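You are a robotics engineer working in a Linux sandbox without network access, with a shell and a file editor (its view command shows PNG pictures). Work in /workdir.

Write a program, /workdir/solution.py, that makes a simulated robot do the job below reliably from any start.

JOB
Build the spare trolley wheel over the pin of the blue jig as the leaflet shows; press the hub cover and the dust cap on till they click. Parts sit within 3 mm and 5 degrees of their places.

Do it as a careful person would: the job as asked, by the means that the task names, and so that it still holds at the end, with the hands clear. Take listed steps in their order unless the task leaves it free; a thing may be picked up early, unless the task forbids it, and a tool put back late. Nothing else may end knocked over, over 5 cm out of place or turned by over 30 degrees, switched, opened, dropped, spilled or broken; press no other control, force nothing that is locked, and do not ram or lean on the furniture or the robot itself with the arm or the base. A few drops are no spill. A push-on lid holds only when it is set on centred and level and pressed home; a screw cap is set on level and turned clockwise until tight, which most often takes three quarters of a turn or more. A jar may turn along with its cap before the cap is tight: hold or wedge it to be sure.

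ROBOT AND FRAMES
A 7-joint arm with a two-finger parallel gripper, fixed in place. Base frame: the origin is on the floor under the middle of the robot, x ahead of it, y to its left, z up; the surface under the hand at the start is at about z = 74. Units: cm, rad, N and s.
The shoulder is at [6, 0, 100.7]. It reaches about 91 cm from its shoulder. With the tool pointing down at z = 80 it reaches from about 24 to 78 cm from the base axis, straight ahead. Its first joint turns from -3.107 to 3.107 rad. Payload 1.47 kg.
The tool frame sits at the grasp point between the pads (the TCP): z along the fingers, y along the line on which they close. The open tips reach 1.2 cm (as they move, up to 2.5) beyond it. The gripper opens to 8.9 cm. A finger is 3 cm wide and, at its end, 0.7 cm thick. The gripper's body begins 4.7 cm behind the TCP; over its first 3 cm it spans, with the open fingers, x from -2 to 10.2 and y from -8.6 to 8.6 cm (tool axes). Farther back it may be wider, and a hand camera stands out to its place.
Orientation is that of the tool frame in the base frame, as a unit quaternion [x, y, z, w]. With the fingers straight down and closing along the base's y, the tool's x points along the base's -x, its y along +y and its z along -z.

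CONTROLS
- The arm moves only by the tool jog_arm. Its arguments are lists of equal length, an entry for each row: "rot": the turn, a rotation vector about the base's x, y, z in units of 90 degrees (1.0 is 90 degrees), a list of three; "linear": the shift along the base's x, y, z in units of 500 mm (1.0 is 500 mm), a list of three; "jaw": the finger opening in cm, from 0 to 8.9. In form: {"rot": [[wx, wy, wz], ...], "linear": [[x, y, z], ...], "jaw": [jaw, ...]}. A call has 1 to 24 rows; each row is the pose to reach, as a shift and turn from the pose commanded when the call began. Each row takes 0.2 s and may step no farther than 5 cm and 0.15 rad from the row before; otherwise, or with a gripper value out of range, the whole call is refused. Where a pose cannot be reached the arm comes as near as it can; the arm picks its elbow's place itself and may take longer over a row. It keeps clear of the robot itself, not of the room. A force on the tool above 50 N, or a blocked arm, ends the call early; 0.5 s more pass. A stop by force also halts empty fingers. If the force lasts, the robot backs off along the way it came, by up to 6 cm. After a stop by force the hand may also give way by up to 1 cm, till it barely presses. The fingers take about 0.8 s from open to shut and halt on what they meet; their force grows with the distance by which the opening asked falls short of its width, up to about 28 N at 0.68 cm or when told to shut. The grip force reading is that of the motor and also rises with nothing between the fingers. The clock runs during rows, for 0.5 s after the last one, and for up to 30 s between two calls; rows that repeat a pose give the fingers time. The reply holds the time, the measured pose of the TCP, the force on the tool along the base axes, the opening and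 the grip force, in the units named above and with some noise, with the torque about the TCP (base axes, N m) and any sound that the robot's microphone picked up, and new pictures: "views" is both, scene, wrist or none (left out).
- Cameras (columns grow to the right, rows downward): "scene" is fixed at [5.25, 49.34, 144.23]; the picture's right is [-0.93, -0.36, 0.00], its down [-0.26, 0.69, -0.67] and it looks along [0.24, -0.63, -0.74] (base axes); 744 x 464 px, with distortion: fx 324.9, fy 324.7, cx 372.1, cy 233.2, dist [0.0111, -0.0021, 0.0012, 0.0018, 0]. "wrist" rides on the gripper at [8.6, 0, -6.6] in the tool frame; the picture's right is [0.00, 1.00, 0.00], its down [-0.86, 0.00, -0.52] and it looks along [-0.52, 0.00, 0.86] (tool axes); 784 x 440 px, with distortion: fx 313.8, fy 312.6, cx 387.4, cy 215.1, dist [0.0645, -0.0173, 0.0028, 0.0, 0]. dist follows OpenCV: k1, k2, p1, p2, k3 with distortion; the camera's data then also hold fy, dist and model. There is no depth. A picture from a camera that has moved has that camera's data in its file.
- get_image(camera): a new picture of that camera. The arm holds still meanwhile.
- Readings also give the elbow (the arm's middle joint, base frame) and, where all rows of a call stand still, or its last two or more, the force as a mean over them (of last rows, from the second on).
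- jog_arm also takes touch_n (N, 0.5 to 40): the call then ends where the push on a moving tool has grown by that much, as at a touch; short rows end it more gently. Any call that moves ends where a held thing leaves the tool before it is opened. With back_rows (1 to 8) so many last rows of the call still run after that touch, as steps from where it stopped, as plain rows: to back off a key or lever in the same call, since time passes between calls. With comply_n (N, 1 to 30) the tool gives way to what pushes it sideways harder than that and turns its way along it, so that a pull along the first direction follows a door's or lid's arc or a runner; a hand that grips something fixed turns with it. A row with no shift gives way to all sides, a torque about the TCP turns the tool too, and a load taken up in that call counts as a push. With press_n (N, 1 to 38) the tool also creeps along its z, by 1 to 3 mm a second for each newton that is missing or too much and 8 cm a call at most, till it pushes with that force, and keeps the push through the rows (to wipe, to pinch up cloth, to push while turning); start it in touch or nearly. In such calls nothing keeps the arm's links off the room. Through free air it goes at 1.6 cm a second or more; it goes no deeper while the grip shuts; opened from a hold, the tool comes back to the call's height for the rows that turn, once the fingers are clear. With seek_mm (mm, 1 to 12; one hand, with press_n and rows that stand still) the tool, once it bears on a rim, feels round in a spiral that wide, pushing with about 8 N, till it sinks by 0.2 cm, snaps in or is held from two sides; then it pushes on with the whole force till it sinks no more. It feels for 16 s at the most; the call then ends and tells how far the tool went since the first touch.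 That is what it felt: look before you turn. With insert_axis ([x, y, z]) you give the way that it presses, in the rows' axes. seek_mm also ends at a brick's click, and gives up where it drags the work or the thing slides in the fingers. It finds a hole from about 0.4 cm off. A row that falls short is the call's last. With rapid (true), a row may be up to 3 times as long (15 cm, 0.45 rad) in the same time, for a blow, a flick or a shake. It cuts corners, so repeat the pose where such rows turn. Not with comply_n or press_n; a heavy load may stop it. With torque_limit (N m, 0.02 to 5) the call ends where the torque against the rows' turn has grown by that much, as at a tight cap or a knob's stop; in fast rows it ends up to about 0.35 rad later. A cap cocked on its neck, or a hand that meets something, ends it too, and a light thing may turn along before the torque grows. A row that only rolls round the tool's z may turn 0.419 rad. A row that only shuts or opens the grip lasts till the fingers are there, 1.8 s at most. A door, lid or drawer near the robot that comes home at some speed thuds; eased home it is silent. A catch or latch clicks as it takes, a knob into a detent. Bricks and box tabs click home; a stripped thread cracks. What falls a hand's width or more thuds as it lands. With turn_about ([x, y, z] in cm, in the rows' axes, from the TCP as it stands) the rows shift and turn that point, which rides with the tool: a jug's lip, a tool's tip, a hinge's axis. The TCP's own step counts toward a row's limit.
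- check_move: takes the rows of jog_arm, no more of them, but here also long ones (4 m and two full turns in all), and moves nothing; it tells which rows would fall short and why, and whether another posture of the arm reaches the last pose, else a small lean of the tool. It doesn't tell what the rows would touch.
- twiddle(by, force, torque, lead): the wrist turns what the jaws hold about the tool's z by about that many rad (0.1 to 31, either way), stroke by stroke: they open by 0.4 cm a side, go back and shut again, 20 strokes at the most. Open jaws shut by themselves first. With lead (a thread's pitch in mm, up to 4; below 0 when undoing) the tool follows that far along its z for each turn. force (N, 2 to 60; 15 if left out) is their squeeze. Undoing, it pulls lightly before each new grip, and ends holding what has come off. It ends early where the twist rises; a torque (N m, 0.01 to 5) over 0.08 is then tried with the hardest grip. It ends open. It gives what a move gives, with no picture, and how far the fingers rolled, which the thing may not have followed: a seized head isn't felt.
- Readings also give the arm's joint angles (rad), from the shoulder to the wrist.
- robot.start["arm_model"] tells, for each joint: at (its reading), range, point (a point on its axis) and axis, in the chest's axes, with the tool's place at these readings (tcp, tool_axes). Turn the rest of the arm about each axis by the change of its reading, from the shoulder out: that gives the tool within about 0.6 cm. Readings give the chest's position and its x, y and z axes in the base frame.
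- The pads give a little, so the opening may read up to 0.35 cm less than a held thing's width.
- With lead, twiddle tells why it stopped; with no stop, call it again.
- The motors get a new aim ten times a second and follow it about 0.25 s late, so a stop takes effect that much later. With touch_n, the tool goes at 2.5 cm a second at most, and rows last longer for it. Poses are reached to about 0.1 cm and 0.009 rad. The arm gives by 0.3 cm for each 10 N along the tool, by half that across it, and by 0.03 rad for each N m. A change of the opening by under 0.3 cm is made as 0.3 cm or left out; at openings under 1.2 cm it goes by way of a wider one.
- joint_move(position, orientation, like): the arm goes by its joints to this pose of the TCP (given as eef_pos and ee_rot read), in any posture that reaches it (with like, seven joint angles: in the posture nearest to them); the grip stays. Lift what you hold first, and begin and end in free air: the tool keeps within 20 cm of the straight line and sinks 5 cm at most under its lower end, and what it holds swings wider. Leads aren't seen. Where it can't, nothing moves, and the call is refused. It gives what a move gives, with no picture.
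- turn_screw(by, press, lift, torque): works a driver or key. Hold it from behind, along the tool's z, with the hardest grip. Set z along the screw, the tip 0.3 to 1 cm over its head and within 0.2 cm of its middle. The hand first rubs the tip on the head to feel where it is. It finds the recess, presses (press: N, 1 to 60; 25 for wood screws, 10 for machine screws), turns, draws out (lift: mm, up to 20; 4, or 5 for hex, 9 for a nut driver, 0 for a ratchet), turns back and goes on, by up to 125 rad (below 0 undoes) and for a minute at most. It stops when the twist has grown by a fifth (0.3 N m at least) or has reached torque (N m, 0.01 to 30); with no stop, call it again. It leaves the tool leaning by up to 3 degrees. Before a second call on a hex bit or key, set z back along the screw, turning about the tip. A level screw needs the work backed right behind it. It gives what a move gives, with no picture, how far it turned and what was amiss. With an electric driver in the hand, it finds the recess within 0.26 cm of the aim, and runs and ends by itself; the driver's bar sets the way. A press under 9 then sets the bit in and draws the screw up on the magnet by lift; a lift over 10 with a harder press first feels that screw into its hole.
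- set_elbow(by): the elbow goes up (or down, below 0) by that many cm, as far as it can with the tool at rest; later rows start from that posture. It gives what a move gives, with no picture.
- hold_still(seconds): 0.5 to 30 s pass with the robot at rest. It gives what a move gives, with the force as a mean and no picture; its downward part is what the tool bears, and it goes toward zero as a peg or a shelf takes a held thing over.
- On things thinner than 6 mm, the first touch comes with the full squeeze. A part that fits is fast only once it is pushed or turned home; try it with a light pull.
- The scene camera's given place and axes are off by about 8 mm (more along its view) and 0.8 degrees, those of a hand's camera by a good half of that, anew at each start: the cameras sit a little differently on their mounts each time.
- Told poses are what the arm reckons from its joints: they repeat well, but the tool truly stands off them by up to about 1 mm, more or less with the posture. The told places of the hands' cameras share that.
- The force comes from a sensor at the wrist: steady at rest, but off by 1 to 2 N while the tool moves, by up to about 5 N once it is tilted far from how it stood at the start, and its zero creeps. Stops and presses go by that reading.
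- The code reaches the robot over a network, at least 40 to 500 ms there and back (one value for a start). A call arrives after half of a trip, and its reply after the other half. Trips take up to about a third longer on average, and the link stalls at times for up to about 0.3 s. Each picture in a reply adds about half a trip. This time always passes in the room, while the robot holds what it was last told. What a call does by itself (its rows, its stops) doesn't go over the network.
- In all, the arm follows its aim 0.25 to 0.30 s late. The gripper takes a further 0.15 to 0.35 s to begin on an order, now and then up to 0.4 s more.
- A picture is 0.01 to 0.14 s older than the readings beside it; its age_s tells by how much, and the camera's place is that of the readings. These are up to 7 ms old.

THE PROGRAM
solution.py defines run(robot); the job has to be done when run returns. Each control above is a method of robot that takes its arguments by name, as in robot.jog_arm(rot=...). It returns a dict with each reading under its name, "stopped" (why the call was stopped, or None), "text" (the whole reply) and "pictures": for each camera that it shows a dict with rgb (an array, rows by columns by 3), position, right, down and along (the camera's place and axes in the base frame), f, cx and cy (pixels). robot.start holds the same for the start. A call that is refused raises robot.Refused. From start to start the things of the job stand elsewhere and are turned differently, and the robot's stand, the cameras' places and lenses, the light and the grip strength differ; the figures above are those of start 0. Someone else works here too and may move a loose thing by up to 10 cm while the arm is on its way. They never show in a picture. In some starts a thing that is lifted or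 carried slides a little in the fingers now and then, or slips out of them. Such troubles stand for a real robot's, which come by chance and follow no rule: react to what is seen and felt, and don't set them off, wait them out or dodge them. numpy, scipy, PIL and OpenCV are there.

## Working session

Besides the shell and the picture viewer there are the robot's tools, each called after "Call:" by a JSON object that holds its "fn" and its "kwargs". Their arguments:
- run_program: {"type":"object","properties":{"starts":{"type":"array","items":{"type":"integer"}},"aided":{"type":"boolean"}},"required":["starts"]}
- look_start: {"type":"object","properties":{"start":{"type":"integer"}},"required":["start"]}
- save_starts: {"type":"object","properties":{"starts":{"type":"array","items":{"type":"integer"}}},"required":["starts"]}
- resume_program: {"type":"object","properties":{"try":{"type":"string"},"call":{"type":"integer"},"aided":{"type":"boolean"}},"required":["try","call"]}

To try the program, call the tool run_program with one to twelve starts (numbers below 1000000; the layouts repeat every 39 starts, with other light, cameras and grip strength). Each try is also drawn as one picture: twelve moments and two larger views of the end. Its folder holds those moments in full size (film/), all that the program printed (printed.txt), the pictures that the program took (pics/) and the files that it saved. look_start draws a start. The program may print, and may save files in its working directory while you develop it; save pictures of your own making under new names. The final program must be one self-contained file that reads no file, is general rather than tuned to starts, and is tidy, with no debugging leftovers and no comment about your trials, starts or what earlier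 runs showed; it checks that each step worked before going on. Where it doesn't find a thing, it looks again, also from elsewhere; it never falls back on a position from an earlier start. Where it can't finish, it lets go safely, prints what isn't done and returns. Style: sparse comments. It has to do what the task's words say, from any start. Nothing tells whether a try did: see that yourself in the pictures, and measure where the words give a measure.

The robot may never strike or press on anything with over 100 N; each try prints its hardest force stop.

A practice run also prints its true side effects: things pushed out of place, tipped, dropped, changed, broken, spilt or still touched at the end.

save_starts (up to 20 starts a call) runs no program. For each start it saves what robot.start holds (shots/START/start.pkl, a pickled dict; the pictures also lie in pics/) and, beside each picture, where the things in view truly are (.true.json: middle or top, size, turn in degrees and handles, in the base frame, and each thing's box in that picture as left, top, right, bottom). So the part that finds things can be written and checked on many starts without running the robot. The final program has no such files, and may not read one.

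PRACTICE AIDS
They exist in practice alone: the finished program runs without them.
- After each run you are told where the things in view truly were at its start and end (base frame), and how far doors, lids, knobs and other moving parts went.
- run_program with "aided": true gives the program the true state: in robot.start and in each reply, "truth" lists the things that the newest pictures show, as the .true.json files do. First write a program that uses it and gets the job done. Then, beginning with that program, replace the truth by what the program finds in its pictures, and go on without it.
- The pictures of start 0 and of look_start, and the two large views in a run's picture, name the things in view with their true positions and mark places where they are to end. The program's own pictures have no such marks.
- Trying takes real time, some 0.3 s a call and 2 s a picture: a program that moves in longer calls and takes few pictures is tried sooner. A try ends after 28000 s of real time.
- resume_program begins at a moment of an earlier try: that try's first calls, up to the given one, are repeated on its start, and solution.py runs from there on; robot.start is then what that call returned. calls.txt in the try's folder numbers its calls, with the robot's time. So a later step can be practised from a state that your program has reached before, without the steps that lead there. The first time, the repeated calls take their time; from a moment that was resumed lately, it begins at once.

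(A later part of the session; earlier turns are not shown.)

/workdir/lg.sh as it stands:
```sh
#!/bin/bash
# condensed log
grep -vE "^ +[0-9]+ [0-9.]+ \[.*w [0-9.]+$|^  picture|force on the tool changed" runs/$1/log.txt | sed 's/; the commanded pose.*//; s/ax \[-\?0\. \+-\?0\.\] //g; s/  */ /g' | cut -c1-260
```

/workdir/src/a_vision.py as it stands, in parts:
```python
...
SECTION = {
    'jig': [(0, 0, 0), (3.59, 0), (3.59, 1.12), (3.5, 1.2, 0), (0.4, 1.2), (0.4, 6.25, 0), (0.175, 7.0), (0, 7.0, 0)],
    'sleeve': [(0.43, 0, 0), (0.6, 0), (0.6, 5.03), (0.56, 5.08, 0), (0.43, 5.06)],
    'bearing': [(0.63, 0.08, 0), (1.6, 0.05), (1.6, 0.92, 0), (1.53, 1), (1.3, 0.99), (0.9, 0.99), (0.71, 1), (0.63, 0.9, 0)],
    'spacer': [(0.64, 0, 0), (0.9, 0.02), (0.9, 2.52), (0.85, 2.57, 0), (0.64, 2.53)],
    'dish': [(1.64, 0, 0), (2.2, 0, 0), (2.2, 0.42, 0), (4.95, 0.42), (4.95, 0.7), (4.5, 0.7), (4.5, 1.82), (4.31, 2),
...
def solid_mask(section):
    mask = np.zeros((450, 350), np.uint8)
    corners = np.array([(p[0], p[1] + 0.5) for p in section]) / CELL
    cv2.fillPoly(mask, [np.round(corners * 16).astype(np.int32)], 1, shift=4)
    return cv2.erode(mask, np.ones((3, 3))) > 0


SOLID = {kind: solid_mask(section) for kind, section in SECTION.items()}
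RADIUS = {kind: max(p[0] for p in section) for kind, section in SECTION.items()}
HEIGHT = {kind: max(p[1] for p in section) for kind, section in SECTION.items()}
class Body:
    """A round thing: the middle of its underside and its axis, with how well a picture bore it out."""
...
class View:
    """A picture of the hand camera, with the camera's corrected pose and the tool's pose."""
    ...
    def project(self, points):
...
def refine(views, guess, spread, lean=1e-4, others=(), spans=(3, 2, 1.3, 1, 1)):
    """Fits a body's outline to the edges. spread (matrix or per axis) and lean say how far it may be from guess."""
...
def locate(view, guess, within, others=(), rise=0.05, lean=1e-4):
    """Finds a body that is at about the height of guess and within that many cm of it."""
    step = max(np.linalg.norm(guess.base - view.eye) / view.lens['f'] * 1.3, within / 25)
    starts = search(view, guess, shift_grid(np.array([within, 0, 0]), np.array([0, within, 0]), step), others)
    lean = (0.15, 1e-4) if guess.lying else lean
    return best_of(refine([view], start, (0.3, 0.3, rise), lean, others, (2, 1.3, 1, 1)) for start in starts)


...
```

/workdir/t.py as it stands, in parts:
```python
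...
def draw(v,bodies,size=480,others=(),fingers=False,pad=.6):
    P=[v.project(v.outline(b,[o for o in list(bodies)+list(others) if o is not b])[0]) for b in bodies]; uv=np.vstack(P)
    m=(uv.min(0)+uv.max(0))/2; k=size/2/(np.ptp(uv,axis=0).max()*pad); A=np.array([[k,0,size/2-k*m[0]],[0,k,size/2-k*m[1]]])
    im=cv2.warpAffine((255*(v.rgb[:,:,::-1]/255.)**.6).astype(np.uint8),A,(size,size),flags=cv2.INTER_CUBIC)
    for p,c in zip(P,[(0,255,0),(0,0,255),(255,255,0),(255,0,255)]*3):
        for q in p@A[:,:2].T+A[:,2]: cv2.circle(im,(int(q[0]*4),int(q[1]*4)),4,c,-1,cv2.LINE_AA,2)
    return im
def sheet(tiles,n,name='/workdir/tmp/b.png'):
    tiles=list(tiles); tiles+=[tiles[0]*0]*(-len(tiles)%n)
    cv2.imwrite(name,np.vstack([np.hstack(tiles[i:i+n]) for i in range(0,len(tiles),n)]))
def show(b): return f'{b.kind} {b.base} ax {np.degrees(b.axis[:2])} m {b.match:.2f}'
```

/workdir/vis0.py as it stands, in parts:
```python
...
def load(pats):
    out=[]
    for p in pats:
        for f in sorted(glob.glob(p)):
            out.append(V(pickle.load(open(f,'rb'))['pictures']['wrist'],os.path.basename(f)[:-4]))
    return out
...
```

View /workdir/runs/028_start214/film.png

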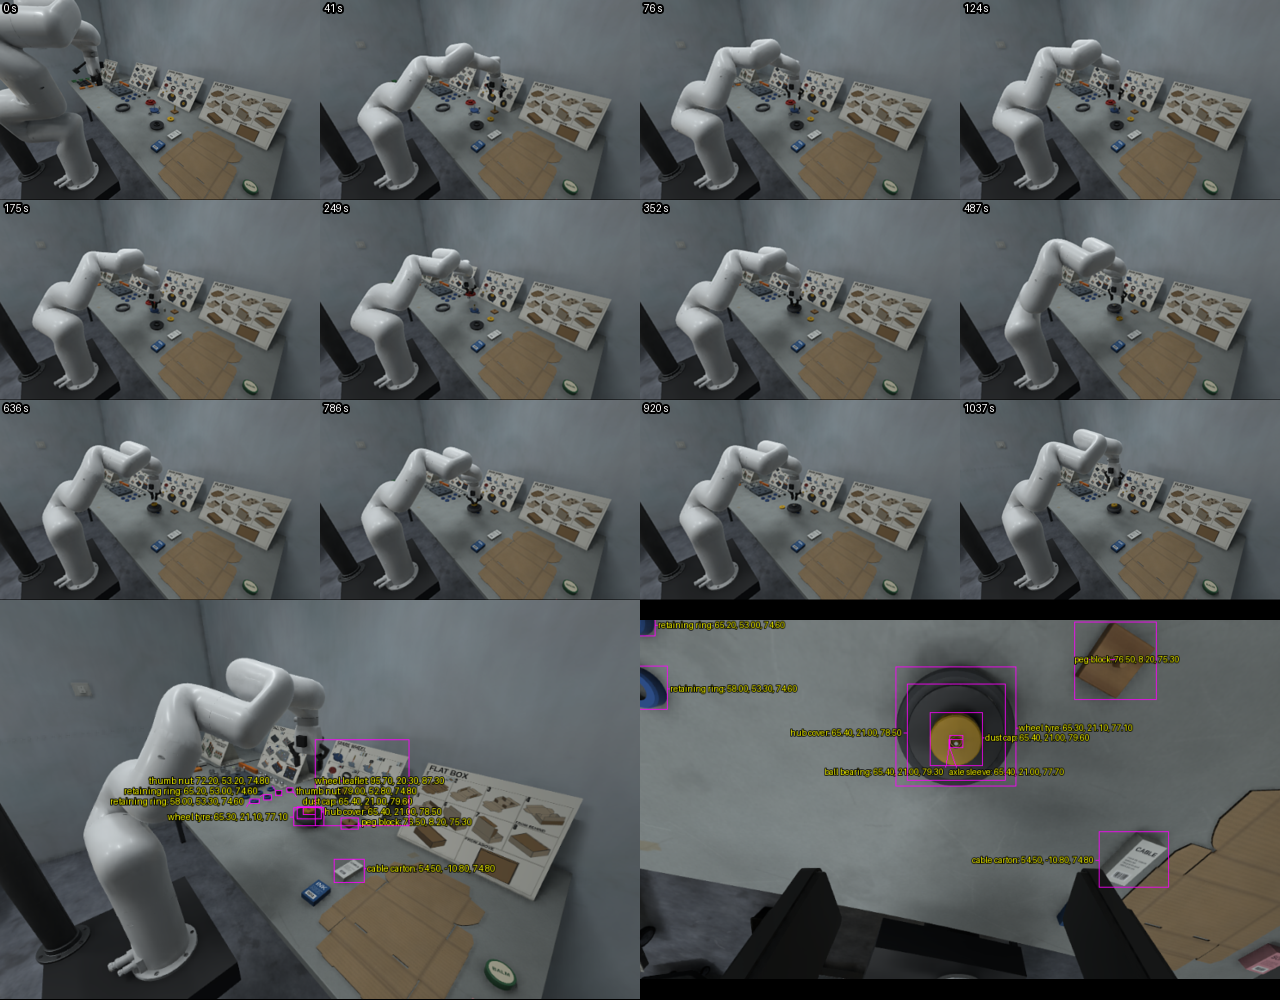

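```bash
cd /workdir && for d in runs/026_* runs/028_*; do awk -v d=$d '/^  picture/{p=$2} /^dropped/{print substr(d,6), p, $0}' $d/log.txt; done | sed 's/  */ /g' | cut -c1-170; cat t.py | head -60; cat e18.py
```

```text
026_start200 19 dropped bearing [61.79 9.77 73.87] ax [-0.4 0.1] m 0.81 [61.79 9.78 74.37] 0 ('TRUE', ([61.8, 9.8, 74.5], 180, 98.0))
026_start200 33 dropped dish [55.88 4.87 74.06] ax [11.7 18.5] m 0.14 [56.19 5.35 75.45] 22 
026_start201 19 dropped bearing [51.84 19.42 73.96] ax [1.9 0.8] m 0.64 [51.86 19.43 74.46] 2 ('TRUE', ([51.8, 19.5, 74.5], 0, 80.0))
026_start201 73 dropped dish [54.52 20.39 74.3 ] ax [-6. 4.5] m 0.69 [54.37 20.51 75.79] 8 ('TRUE', ([54.3, 20.6, 75.8], 8, -94.0))
026_start201 82 dropped tyre [53.56 16.99 76.04] ax [-20.6 3.9] m 0.60 [53.11 17.07 77.19] 21 ('TRUE', ([53.1, 17.1, 77.2], 21, -168.0))
026_start201 89 dropped cover [50.82 9.48 74.02] ax [ 0. -0.2] m 0.59 [50.82 9.48 75.32] 0 ('TRUE', ([50.8, 9.5, 75.3], 0, 166.0))
026_start201 99 dropped bearing [57.51 19.33 78.8 ] ax [-2.7 -2.3] m 0.56 [57.49 19.31 79.3 ] 4 ('TRUE', ([57.5, 19.4, 79.3], 0, -120.0))
026_start201 107 dropped cap [55.06 8.64 73.67] ax [ 8.6 -7.4] m 0.56 [55.16 8.55 74.31] 11 
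026_start201 110 dropped cap [54.56 9.97 73.74] ax [-2.8 7.2] m 0.55 [54.52 10.05 74.39] 8 ('TRUE', ([54.5, 10.2, 74.6], 180, -82.0))
026_start201 119 dropped cap [60.83 16.27 76.26] ax [17.3 18.4] m 0.37 [61.03 16.48 76.86] 26 ('TRUE', ([77.2, 32.6, 74.6], 0, 17.0))
026_start201 122 dropped cap [61.16 16.58 75.66] ax [-6.6 -7. ] m 0.37 [61.08 16.5 76.31] 10 ('TRUE', ([77.2, 32.6, 74.6], 0, 17.0))
026_start201 125 dropped cap [61.16 16.56 75.48] ax [-3. 5.5] m 0.41 [61.13 16.62 76.14] 6 ('TRUE', ([77.2, 32.6, 74.6], 0, 17.0))
026_start201 128 dropped cap [60.9 16.33 76.25] ax [12. 16.1] m 0.36 [61.04 16.51 76.86] 21 ('TRUE', ([77.2, 32.6, 74.6], 0, 17.0))
026_start201 131 dropped cap [60.86 16.13 76.42] ax [16.3 24.4] m 0.37 [61.05 16.42 76.99] 31 ('TRUE', ([77.2, 32.6, 74.6], 0, 17.0))
026_start201 134 dropped cap [61.18 16.56 75.62] ax [-6.7 -5.9] m 0.40 [61.1 16.49 76.27] 9 ('TRUE', ([77.2, 32.6, 74.6], 0, 17.0))
026_start201 137 dropped cap [61.2 16.57 75.56] ax [-7.5 -5.8] m 0.38 [61.11 16.5 76.21] 9 ('TRUE', ([77.2, 32.6, 74.6], 0, 17.0))
026_start202 19 dropped bearing [68.98 35.65 74. ] ax [-1.3 -0.1] m 0.61 [68.97 35.64 74.5 ] 1 ('TRUE', ([69.0, 35.7, 74.5], 180, 52.0))
026_start202 32 dropped dish [51.03 22.1 74.01] ax [ 0.3 -0.5] m 0.64 [51.04 22.09 75.51] 1 ('TRUE', ([51.1, 22.1, 75.5], 0, 40.0))
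026_start202 41 dropped tyre [59.92 26.77 76.56] ax [-14.2 19.1] m 0.48 [59.61 27.18 77.68] 25 ('TRUE', ([59.7, 27.2, 77.6], 24, -17.0))
026_start202 48 dropped cover [53.35 21.53 76.4 ] ax [-26.8 -16.7] m 0.50 [52.74 21.15 77.48] 33 ('TRUE', ([52.8, 21.2, 77.5], 33, 7.0))
026_start202 56 dropped bearing [58.54 23.59 78.89] ax [-13.1 -19.5] m 0.41 [58.43 23.42 79.34] 24 ('TRUE', ([58.4, 23.5, 79.9], 25, -171.0))
026_start202 64 dropped cap [56.76 17.84 74.15] ax [0.8 0.6] m 0.61 [56.77 17.85 74.81] 1 ('TRUE', ([56.8, 17.9, 74.6], 180, 31.0))
026_start203 18 dropped bearing [59.97 -1.57 74.61] ax [ 1.2 -2.7] m 0.54 [59.98 -1.59 75.11] 3 ('TRUE', ([60.0, -1.8, 74.5], 0, -54.0))
026_start203 21 dropped bearing [59.97 -0.38 73.98] ax [0.7 0.4] m 0.79 [59.98 -0.38 74.48] 1 ('TRUE', ([60.0, -0.4, 74.5], 0, -50.0))
026_start203 35 dropped dish [55.81 14.11 74.83] ax [-10.8 8.2] m 0.74 [55.52 14.33 76.3 ] 14 ('TRUE', ([55.5, 14.3, 76.3], 14, 131.0))
026_start203 45 dropped tyre [54.05 12.67 76.26] ax [-18.1 14.9] m 0.58 [53.66 12.98 77.38] 24 ('TRUE', ([53.6, 13.0, 77.4], 24, 149.0))
026_start203 52 dropped cover [50.36 5.81 74.05] ax [ 0.1 -0.2] m 0.70 [50.36 5.81 75.35] 0 ('TRUE', ([50.3, 5.8, 75.3], 0, 17.0))
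026_start203 60 dropped bearing [60.13 -2.96 74.57] ax [ 0.2 -2.7] m 0.54 [60.13 -2.98 75.07] 3 
026_start203 63 dropped bearing [60.27 -2.54 74.03] ax [-1.6 -0.8] m 0.79 [60.26 -2.55 74.53] 2 ('TRUE', ([60.2, -2.5, 74.5], 180, -48.0))
026_start203 71 dropped cap [47.25 -0.36 72.86] ax [17.2 14.7] m 0.57 [47.45 -0.19 73.47] 23 
026_start203 75 dropped cap [47.3 -0.26 72.75] ax [13.5 9.3] m 0.52 [47.45 -0.16 73.38] 17 
026_start203 78 dropped cap [47.29 -0.26 72.96] ax [16.4 10.4] m 0.56 [47.47 -0.14 73.58] 20 
026_start203 81 dropped cap [47.26 -0.18 74.2 ] ax [30.6 10.6] m 0.53 [47.61 -0.06 74.75] 34 
026_start203 84 dropped cap [47.31 -0.25 72.87] ax [14.3 9.7] m 0.53 [47.47 -0.14 73.5 ] 17 
026_start203 87 dropped cap [47.37 -0.13 73.1 ] ax [14.5 3.5] m 0.52 [47.54 -0.09 73.74] 15 
026_start203 90 dropped cap [47.08 -0.07 74.01] ax [34.8 1.8] m 0.53 [47.48 -0.05 74.54] 37 
026_start203 93 dropped cap [47.25 -0.3 72.86] ax [15.8 10.7] m 0.59 [47.44 -0.18 73.48] 19 
026_start203 96 dropped cap [47.3 -0.2 74.31] ax [29.9 12.6] m 0.60 [47.64 -0.05 74.85] 35 
026_start204 19 dropped bearing [59.54 11.63 73.91] ax [-2.5 -0.6] m 0.75 [59.52 11.63 74.41] 3 ('TRUE', ([59.5, 11.6, 74.5], 180, 109.0))
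026_start204 32 dropped dish [52.93 14.17 76.4 ] ax [ 3.6 -16. ] m 0.20 [53.03 13.74 77.84] 17 
026_start205 19 dropped bearing [52.68 9.32 74.01] ax [-0.9 1. ] m 0.69 [52.68 9.33 74.51] 1 ('TRUE', ([52.7, 9.3, 74.5], 0, 131.0))
026_start205 32 dropped dish [61.32 10. 75.2 ] ax [ 0. 37.2] m 0.15 [61.32 10.97 76.34] 40 
026_start206 18 dropped bearing [59.56 17.78 74.47] ax [-7.8 -1.2] m 0.44 [59.49 17.77 74.96] 8 
026_start206 36 dropped dish [59.04 19.2 75.51] ax [-29.1 -20.5] m 0.16 [58.28 18.66 76.69] 38 ('TRUE', ([56.5, 18.2, 75.5], 180, 93.0))
026_start207 18 dropped bearing [53.56 9.72 75.27] ax [-3.1 2.9] m 0.54 [53.54 9.74 75.77] 4 ('TRUE', ([53.5, 9.7, 75.7], 0, -39.0))
026_start207 32 dropped dish [50.95 14.26 74.92] ax [-10.9 8. ] m 0.64 [50.66 14.47 76.39] 14 ('TRUE', ([50.7, 14.5, 76.3], 14, 155.0))
026_start207 41 dropped tyre [51.29 10.6 77.59] ax [-36.4 -6.2] m 0.49 [50.51 10.46 78.53] 40 ('TRUE', ([50.5, 10.5, 78.6], 40, 78.0))
026_start207 48 dropped cover [50.98 6.78 76.89] ax [-28.9 -27.4] m 0.45 [50.32 6.16 77.82] 44 ('TRUE', ([50.3, 6.1, 78.0], 44, -56.0))
026_start207 56 dropped bearing [47.73 19.86 74. ] ax [ 0.8 -0.7] m 0.61 [47.73 19.85 74.5 ] 1 ('TRUE', ([47.7, 19.8, 74.5], 180, -155.0))
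026_start207 64 dropped cap [43.42 9.79 74.28] ax [ 14.7 -14.5] m 0.65 [43.59 9.63 74.9 ] 21 ('TRUE', ([43.6, 9.6, 74.6], 180, -130.0))
026_start207 67 dropped cap [43.13 12.03 74.14] ax [ 16.7 -17.7] m 0.64 [43.33 11.82 74.74] 25 ('TRUE', ([43.3, 11.8, 74.6], 180, -136.0))
026_start207 76 dropped cap [56.78 10.69 74.88] ax [ 9.1 43.1] m 0.35 [56.89 11.19 75.31] 50 ('TRUE', ([62.9, 21.4, 74.6], 0, -168.0))
026_start207 78 dropped cap [56.04 11.16 75.63] ax [26.2 1.5] m 0.34 [56.34 11.17 76.22] 27 ('TRUE', ([62.9, 21.4, 74.6], 0, -168.0))
026_start207 81 dropped cap [56.74 10.67 74.9 ] ax [ 9.7 42.2] m 0.35 [56.85 11.15 75.33] 49 ('TRUE', ([62.9, 21.4, 74.6], 0, -168.0))
026_start207 83 dropped cap [55.74 10.95 76.96] ax [ 27.4 -12. ] m 0.32 [56.06 10.81 77.52] 31 ('TRUE', ([62.9, 21.4, 74.6], 0, -168.0))
026_start207 87 dropped cap [56.07 11.51 75.87] ax [ 23.7 -29.9] m 0.33 [56.34 11.16 76.36] 42 ('TRUE', ([62.9, 21.4, 74.6], 0, -168.0))
026_start207 90 dropped cap [56.69 10.71 75.01] ax [ 9.8 42.3] m 0.35 [56.8 11.2 75.44] 49 ('TRUE', ([62.9, 21.4, 74.6], 0, -168.0))
026_start207 92 dropped cap [56.59 10.58 75.49] ax [ 5.8 44.7] m 0.31 [56.65 11.1 75.9 ] 52 ('TRUE', ([62.9, 21.4, 74.6], 0, -168.0))
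028_start214 49 dropped cap [60.49 8.93 72.87] ax [-14. 9.3] m 0.56 [60.33 9.03 73.5 ] 17 ('TRUE', ([60.3, 9.1, 74.6], 180, -43.0))
import sys,pickle,glob,os,json,time
exec(open('/workdir/src/a_vision.py').read()); exec(open('/workdir/src/b_find.py').read())
NAME={'axle sleeve':'sleeve','ball bearing':'bearing','spacer tube':'spacer','hub dish':'dish','wheel tyre':'tyre','hub cover':'cover','dust cap':'cap'}
np.set_printoptions(precision=3,suppress=True,linewidth=200)
a=np.radians(31.15)
MOUNT=(np.array([[0,1,0],[-np.cos(a),0,-np.sin(a)],[-np.sin(a),0,np.cos(a)]]).T,np.array([8.62,.04,-6.635]))
CAL0=np.load('/workdir/cal0.npy')
def L(f,cal=CAL0):
    d=pickle.load(open(f,'rb')); return View(d['pictures']['wrist'],MOUNT,cal,d['state']['width'])
def draw(v,bodies,size=480,others=(),fingers=False,pad=.6):
    P=[v.project(v.outline(b,[o for o in list(bodies)+list(others) if o is not b])[0]) for b in bodies]; uv=np.vstack(P)
    m=(uv.min(0)+uv.max(0))/2; k=size/2/(np.ptp(uv,axis=0).max()*pad); A=np.array([[k,0,size/2-k*m[0]],[0,k,size/2-k*m[1]]])
    im=cv2.warpAffine((255*(v.rgb[:,:,::-1]/255.)**.6).astype(np.uint8),A,(size,size),flags=cv2.INTER_CUBIC)
    for p,c in zip(P,[(0,255,0),(0,0,255),(255,255,0),(255,0,255)]*3):
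        for q in p@A[:,:2].T+A[:,2]: cv2.circle(im,(int(q[0]*4),int(q[1]*4)),4,c,-1,cv2.LINE_AA,2)
    return im
def sheet(tiles,n,name='/workdir/tmp/b.png'):
    tiles=list(tiles); tiles+=[tiles[0]*0]*(-len(tiles)%n)
    cv2.imwrite(name,np.vstack([np.hstack(tiles[i:i+n]) for i in range(0,len(tiles),n)]))
def show(b): return f'{b.kind} {b.base} ax {np.degrees(b.axis[:2])} m {b.match:.2f}'
exec(open('t.py').read())
def V(f):
    d=pickle.load(open(f,'rb')); return View(d['pictures']['wrist'],d['mount'],d['cal'],d['state']['width']),d
v,d=V('runs/024_start156/v016.pkl')
g=Body('sleeve',[59.1,20.52,83.11]); s=locate_held(v,g)
print(show(s), show(refine([v],g,(.05,.05,.15),.04,(),(2,1.3,1,1))))
sheet([draw(v,[g],480,pad=.9),draw(v,[s],480,pad=.9)],2)
```

```bash
cd /workdir && cat > e22.py <<'EOF'
exec(open('t.py').read())
def V(f):
    d=pickle.load(open(f,'rb')); return View(d['pictures']['wrist'],d['mount'],d['cal'],d['state']['width']),d
C=[('026_start200',33,'dish',[56,5]),('026_start204',32,'dish',[53,13]),('026_start205',32,'dish',[61,10]),('026_start206',36,'dish',[56.5,18.2]),
('026_start201',110,'cap',[54.5,10.2]),('026_start203',75,'cap',[47.4,0]),('026_start207',64,'cap',[43.6,9.6]),('028_start214',49,'cap',[60.3,9.1])]
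T=[]
for r,n,k,p in C:
    v,d=V(f'runs/{r}/v{n-1:03d}.pkl'); t=[(t['centre'],t['tilt']) for t in d['truth'] if k in t['name']]; print(r,t)
    m=v.project(np.r_[t[0][0] if t else [*p,75]]); h=110 if k=='dish' else 60
    A=np.array([[160/h,0,160-160/h*m[0]],[0,160/h,160-160/h*m[1]]])
    T.append(cv2.warpAffine((255*(v.rgb[:,:,::-1]/255.)**.6).astype(np.uint8),A,(320,320),flags=cv2.INTER_CUBIC))
sheet(T,4)
EOF
python e22.py
```

```text
026_start200 []
026_start204 []
026_start205 []
026_start206 [([56.5, 18.2, 75.5], 180)]
026_start201 [([54.5, 10.2, 74.6], 180)]
026_start203 []
026_start207 [([43.6, 9.6, 74.6], 180)]
028_start214 [([60.3, 9.1, 74.6], 180)]
```

View /workdir/tmp/b.png

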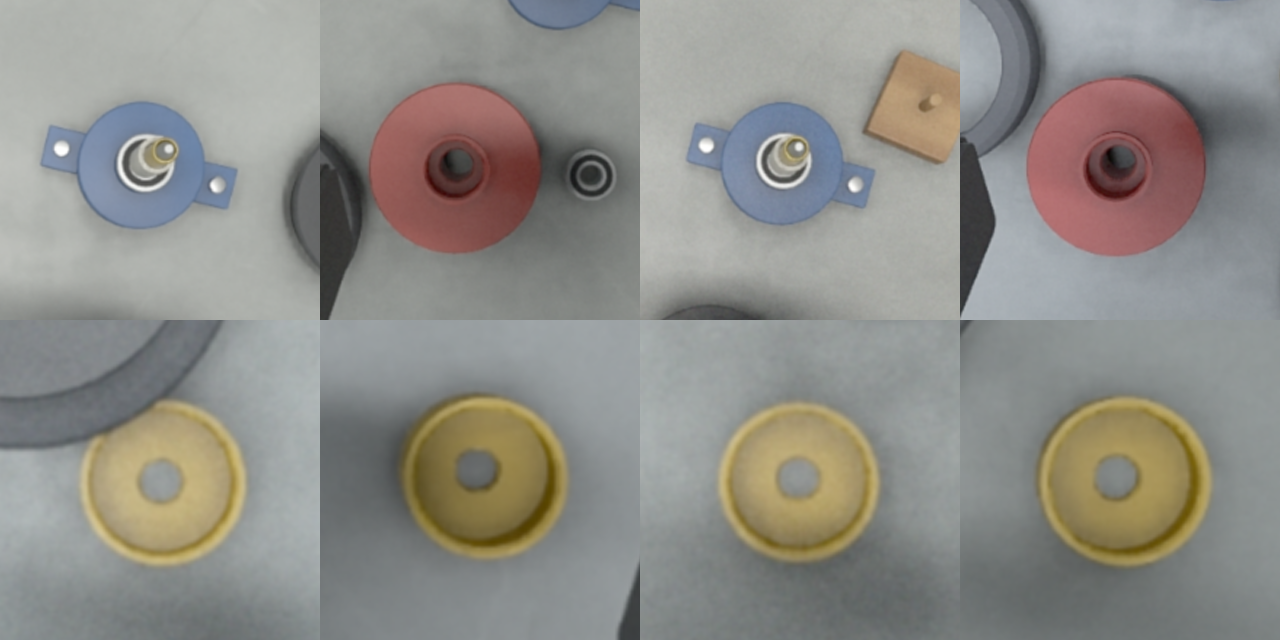

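```bash
cd /workdir && for s in 200 205 204 206; do ./lg.sh 026_start$s | sed -n '/DROP dish/,$p' | cut -c1-200 | head -12; python - <<EOF
import pickle,glob
for f in sorted(glob.glob('runs/026_start$s/v*.pkl'))[31:]:
    d=pickle.load(open(f,'rb')); t=[(t['centre'],t['tilt']) for t in d['truth'] if 'dish' in t['name']]
    if t: print(f,t)
EOF
done; cat pfit.py | head -50
```

```text
DROP dish [-2.72 3.57 9.05]
NOTE SLIP [52.77 9.53 83.03]
STEP dish 1
dropped dish [55.88 4.87 74.06] ax [11.7 18.5] m 0.14 [56.19 5.35 75.45] 22 
close 0.32 dish [40.77 2.75 73.99] ax [ 0. -0.] m 0.16
loose spacer [69. 45.] 0.37; spacer [80. 21.] 0.23; spacer [ 84. -11.] 0.20; cap [ 62. -19.] 0.94; bearing [73. 9.] 0.78; cover [57. -8.] 0.60; tyre [35. 16.] 0.34; bearing [62. 39.] 0.24; bearing [69
close 0.3 dish [40.51 3.05 74.01] ax [ 0. -0.] m 0.12
loose spacer [69. 45.] 0.37; spacer [80. 21.] 0.23; spacer [ 84. -11.] 0.20; cap [ 62. -19.] 0.94; bearing [73. 9.] 0.78; cover [57. -8.] 0.60; tyre [35. 16.] 0.34; bearing [62. 39.] 0.24; bearing [69
close 0.3 dish [40.55 3.04 74. ] m 0.12
loose spacer [69. 45.] 0.37; spacer [80. 21.] 0.23; spacer [ 84. -11.] 0.20; cap [ 62. -19.] 0.94; bearing [73. 9.] 0.78; cover [57. -8.] 0.60; tyre [35. 16.] 0.34; bearing [62. 39.] 0.24; bearing [69
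runs/026_start200/v031.pkl [([61.8, 26.5, 75.5], 0)]
DROP dish [-2.21 1.34 8.99]
NOTE SLIP [58.28 12.32 82.95]
STEP dish 1
dropped dish [61.32 10. 75.2 ] ax [ 0. 37.2] m 0.15 [61.32 10.97 76.34] 40 
loose spacer [74. 51.] 0.36; spacer [72. 48.] 0.26; spacer [86. 36.] 0.21; spacer [91. 11.] 0.20; cap [58. -5.] 0.85; tyre [50. 30.] 0.78; bearing [78. 13.] 0.72; cover [47. 12.] 0.64; bearing [67. 43
close 0.3 dish [42.84 21.79 74. ] ax [ 0. -0.] m 0.12
loose spacer [74. 51.] 0.36; spacer [72. 48.] 0.26; spacer [86. 36.] 0.21; spacer [91. 11.] 0.20; cap [58. -5.] 0.85; tyre [50. 30.] 0.78; bearing [78. 13.] 0.72; cover [47. 12.] 0.64; bearing [67. 43
close 0.3 dish [42.94 21.7 73.99] m 0.12
loose spacer [74. 51.] 0.36; spacer [72. 48.] 0.26; spacer [86. 36.] 0.21; spacer [91. 11.] 0.20; cap [58. -5.] 0.85; tyre [50. 30.] 0.78; bearing [78. 13.] 0.72; cover [47. 12.] 0.64; bearing [67. 43
close 0.3 dish [42.87 21.7 73.99] m 0.14
DROP dish [-3.86 0.55 8.99]
NOTE SLIP [61.6 11.59 82.97]
STEP dish 1
dropped dish [52.93 14.17 76.4 ] ax [ 3.6 -16. ] m 0.20 [53.03 13.74 77.84] 17 
close 0.33 dish [52.92 14.24 73.99] m 0.15
loose spacer [77. 48.] 0.31; spacer [ 58. -19.] 0.28; spacer [ 39. -20.] 0.26; cap [ 76. -17.] 0.88; bearing [54. 6.] 0.78; tyre [46. 25.] 0.75; cover [56. -5.] 0.51; bearing [72. 43.] 0.24; bearing [
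close 0.3 dish [52.64 14.71 74. ] m 0.12
loose spacer [77. 48.] 0.31; spacer [ 58. -19.] 0.28; spacer [ 39. -20.] 0.26; cap [ 76. -17.] 0.88; bearing [54. 6.] 0.78; tyre [46. 25.] 0.75; cover [56. -5.] 0.51; bearing [72. 43.] 0.24; bearing [
close 0.29 dish [52.78 14.73 74.01] m 0.12
loose spacer [77. 48.] 0.31; spacer [ 58. -19.] 0.28; spacer [ 39. -20.] 0.26; cap [ 76. -17.] 0.88; bearing [54. 6.] 0.78; tyre [46. 25.] 0.75; cover [56. -5.] 0.51; bearing [72. 43.] 0.24; bearing [
close 0.33 dish [52.86 13.99 74. ] m 0.13
DROP dish [-3.11 0.07 8.99]
NOTE SLIP [67.47 16.09 83.04]
STEP dish 1
dropped dish [59.04 19.2 75.51] ax [-29.1 -20.5] m 0.16 [58.28 18.66 76.69] 38 ('TRUE', ([56.5, 18.2, 75.5], 180, 93.0))
close 0.33 dish [57.08 18.05 74. ] m 0.14
loose spacer [ 57. -16.] 0.40; spacer [ 63. -14.] 0.21; spacer [ 44. -17.] 0.21; spacer [ 60. -14.] 0.21; cap [64. 8.] 0.91; tyre [59. 30.] 0.82; bearing [56. 15.] 0.74; cover [53. 2.] 0.54; bearing [
close 0.26 dish [56.35 18.55 74.01] m 0.12
loose spacer [ 57. -16.] 0.40; spacer [ 63. -14.] 0.21; spacer [ 44. -17.] 0.21; spacer [ 60. -14.] 0.21; cap [64. 8.] 0.91; tyre [59. 30.] 0.82; bearing [56. 15.] 0.74; cover [53. 2.] 0.54; bearing [
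close 0.27 dish [56.57 18.76 74. ] m 0.12
loose spacer [ 57. -16.] 0.40; spacer [ 63. -14.] 0.21; spacer [ 44. -17.] 0.21; spacer [ 60. -14.] 0.21; cap [64. 8.] 0.91; tyre [59. 30.] 0.82; bearing [56. 15.] 0.74; cover [53. 2.] 0.54; bearing [
close 0.26 dish [56.71 18.44 73.99] ax [ 0. -0.] m 0.11
runs/026_start206/v031.pkl [([77.9, 23.8, 75.5], 0)]
runs/026_start206/v032.pkl [([77.9, 23.8, 75.5], 0)]
runs/026_start206/v033.pkl [([77.9, 23.8, 75.5], 0)]
runs/026_start206/v034.pkl [([77.9, 23.8, 75.5], 0)]
runs/026_start206/v035.pkl [([56.5, 18.2, 75.5], 180)]
runs/026_start206/v036.pkl [([56.5, 18.2, 75.5], 180)]
runs/026_start206/v037.pkl [([56.5, 18.2, 75.5], 180)]
runs/026_start206/v038.pkl [([56.5, 18.2, 75.5], 180)]
runs/026_start206/v039.pkl [([56.5, 18.2, 75.5], 180)]
runs/026_start206/v040.pkl [([56.5, 18.2, 75.5], 180)]
runs/026_start206/v041.pkl [([56.5, 18.2, 75.5], 180)]
runs/026_start206/v042.pkl [([56.5, 18.2, 75.5], 180)]
runs/026_start206/v043.pkl [([56.5, 18.2, 75.5], 180)]
runs/026_start206/v044.pkl [([56.5, 18.2, 75.5], 180)]
runs/026_start206/v045.pkl [([56.5, 18.2, 75.5], 180)]
runs/026_start206/v046.pkl [([56.5, 18.2, 75.5], 180)]
runs/026_start206/v047.pkl [([56.5, 18.2, 75.5], 180)]
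from prof import *
M['jig']=([60.58,21.0],[(0,0),(3.6,0),(3.6,1.1),(3.52,1.2),(.4,1.2),(.4,6.4),(.17,7.2),(0,7.2)])
M['dish']=([74.79,33.67],[(1.63,0),(2.2,0),(2.2,.45),(4.95,.45),(4.95,.7),(4.5,.7),(4.5,1.8),(4.3,2.0),(4.1,2.0),(4.1,.7),(2,.7),(2,2.9),(1.88,3.0),(.96,3.0),(.96,1),(1.63,1)])
def edge(v,uv,n,w):
    t=np.c_[-n[:,1],n[:,0]]; s=np.arange(-w-1,w+1.01,.25)
    I=np.mean([v.samp(uv[:,None]+n[:,None]*s[:,None]+t[:,None]*k) for k in (-1,0,1)],0)
    G=np.linalg.norm(I[:,4:]-I[:,:-4],axis=-1); s=s[2:-2]
    pk=(G[:,1:-1]>G[:,:-2])&(G[:,1:-1]>=G[:,2:]); k=(G[:,1:-1]*pk*np.exp(-.5*(s[1:-1]/w)**2)).argmax(1)+1; i=np.arange(len(k))
    a,b,c=G[i,k-1],G[i,k],G[i,k+1]
    return s[k]+.25*np.clip(.5*(a-c)/(a-2*b+c-1e-9),-.5,.5), b*pk[i,k-1]
rows=[]
for name in sys.argv[1:]:
    c,pr=M[name]; pr=np.array(pr,float); vs=[v for v in Vs if v.name.startswith(name)]; nv=len(vs); m=len(pr)
    x0=np.r_[c,pr.ravel(),np.zeros(3*nv)]; x=x0.copy(); th=np.linspace(0,2*np.pi,120,endpoint=False)
    def pts(x,i,j,t): 
        P=x[2:2+2*m].reshape(-1,2); return np.c_[P[j,0]*np.cos(t),P[j,0]*np.sin(t),P[j,1]]+np.r_[x[:2],74]+x[2+2*m+3*i:][:3]
    for it,w in enumerate((4,3,2,2,1.5,1.5,1.2,1.2)):
        O=[]; P=x[2:2+2*m].reshape(-1,2)
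        for i,v in enumerate(vs):
            j=np.repeat(np.arange(m),len(th)); t=np.tile(th,m); X=pts(x,i,j,t); o=np.r_[x[:2],74]+x[2+2*m+3*i:][:3]
            uv=v.proj(X); ok=visible(P,X-o,v.p-o)&free(uv)&(pr[j,0]>0); j,t,uv=j[ok],t[ok],uv[ok]
            d=v.proj(pts(x,i,j,t+.01))-uv; n=np.c_[d[:,1],-d[:,0]]; n/=np.linalg.norm(n,axis=1,keepdims=True)
            s,g=edge(v,uv,n,w); ok=g>3
            # an edge belongs to the nearest model circle only
            from scipy.spatial import cKDTree
            tt=np.linspace(0,2*np.pi,900); jj=np.repeat(np.arange(m),len(tt)); XX=pts(x,i,jj,np.tile(tt,m)); vv=visible(P,XX-o,v.p-o)
            if it>1: ok&=jj[vv][cKDTree(v.proj(XX[vv])).query(uv+n*s[:,None])[1]]==j
            O.append((j[ok],t[ok],(uv+n*s[:,None])[ok],n[ok],np.sqrt(np.minimum(g[ok],20)/20)))
        def res(x): return np.concatenate([((v.proj(pts(x,i,j,t))-q)*n).sum(1)*g for i,(v,(j,t,q,n,g)) in enumerate(zip(vs,O))]+[(x-x0)[2:2+2*m]*(100 if it<2 else 3),x[2+2*m:]*15])
        for _ in range(3):
            r=res(x); J=np.array([(res(x+1e-4*e)-r)/1e-4 for e in np.eye(len(x))]).T; W=1/(1+(r/(.2*w))**2); W[-(len(x)-2):]=1
            x=x-np.linalg.solve(J.T@(J*W[:,None]),J.T@(W*r))
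    P=x[2:2+2*m].reshape(-1,2); cnt=np.bincount(np.concatenate([o[0] for o in O]),minlength=m)
    print(name,x[:2],'med res',np.median(np.abs(r)),'view off',np.abs(x[2+2*m:]).max()); print('  ',[(round(float(a),3),round(float(b),3),int(k)) for (a,b),k in zip(P,cnt)])
    tiles=[]
    for i,v in enumerate(vs):
        if not v.name in [name+k for k in ('0','3','5')]: continue
        j=np.repeat(np.arange(m),40); t=np.tile(th[::3],m); X=pts(x,i,j,t); o=np.r_[x[:2],74]; X=X[visible(P,X-o,v.p-o)]
        uv=v.proj(X); mm=(uv.min(0)+uv.max(0))/2; h=np.ptp(uv,axis=0).max()*.58; k=480/2/h
        A=np.array([[k,0,240-k*mm[0]],[0,k,240-k*mm[1]]])
        im=cv2.warpAffine((255*(v.pic['rgb'][:,:,::-1]/255.)**.6).astype(np.uint8),A,(480,480),flags=cv2.INTER_CUBIC)
        for p in uv@A[:,:2].T+A[:,2]: cv2.circle(im,(int(p[0]*4),int(p[1]*4)),4,(0,255,0),-1,cv2.LINE_AA,2)
        tiles.append(im)
    rows.append(np.hstack(tiles))
cv2.imwrite('tmp/b.png',np.vstack(rows[:3]))
```

```bash
cd /workdir && cat > e23.py <<'EOF'
exec(open('t.py').read())
def V(f):
    d=pickle.load(open(f,'rb')); return View(d['pictures']['wrist'],d['mount'],d['cal'],d['state']['width']),d
def add(k,s):
    SECTION[k]=s; SOLID[k]=solid_mask(s); RADIUS[k]=max(p[0] for p in s); HEIGHT[k]=max(p[1] for p in s)
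add('ud',[(0.97,0,0),(2,0,0),(2,1,0),(4.5,1,0),(4.5,2.31,0),(4.95,2.31),(4.95,2.59),(1.87,2.59),(1.87,3.01),(1.64,3.01),(1.64,2.0),(0.97,2.0)])
add('uc',[(0.66,0),(2.43,0,0),(2.535,0.13),(2.53,1.3),(2.25,1.32),(2.25,0.22),(0.66,0.22)])
def fit(k,vs,b):
    s=np.array([p[:2] for p in SECTION[k]],float); flags=[len(p) for p in SECTION[k]]
    obs=[]
    for v in vs:
        bb=refine([v],b,(.2,.2,.05)); print(show(bb))
        T.append(draw(v,[bb],400))
T=[]
for r,ns,k,p in [('026_start206',(35,36,37),'ud',[56.5,18.2]),('026_start204',(31,32,33),'ud',[52.8,14]),('028_start214',(48,49,50),'uc',[60.3,9.1])]:
    vs=[V(f'runs/{r}/v{n:03d}.pkl')[0] for n in ns]
    b=locate(vs[0],Body(k,[*p,74]),1.5); b=refine(vs,b,(.3,.3,.2),0.02); print('all',show(b)); fit(k,vs,b)
sheet(T,3)
EOF
python e23.py
```

```text
all ud [56.413 18.251 73.851] ax [1.165 0.202] m 0.52
ud [56.423 18.265 73.871] ax [1.165 0.202] m 0.61
ud [56.353 18.296 73.874] ax [1.165 0.202] m 0.62
ud [56.439 18.194 73.844] ax [1.165 0.202] m 0.48
all ud [52.573 14.342 73.952] ax [ 0.915 -0.508] m 0.56
ud [52.577 14.35  73.961] ax [ 0.915 -0.508] m 0.62
ud [52.562 14.345 73.958] ax [ 0.915 -0.508] m 0.59
ud [52.587 14.331 73.951] ax [ 0.915 -0.508] m 0.52
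all uc [60.311  9.151 73.995] ax [ 0.192 -0.415] m 0.54
uc [60.337  9.144 74.017] ax [ 0.192 -0.415] m 0.64
uc [60.358  9.152 74.007] ax [ 0.192 -0.415] m 0.66
uc [60.285  9.147 74.004] ax [ 0.192 -0.415] m 0.56
```

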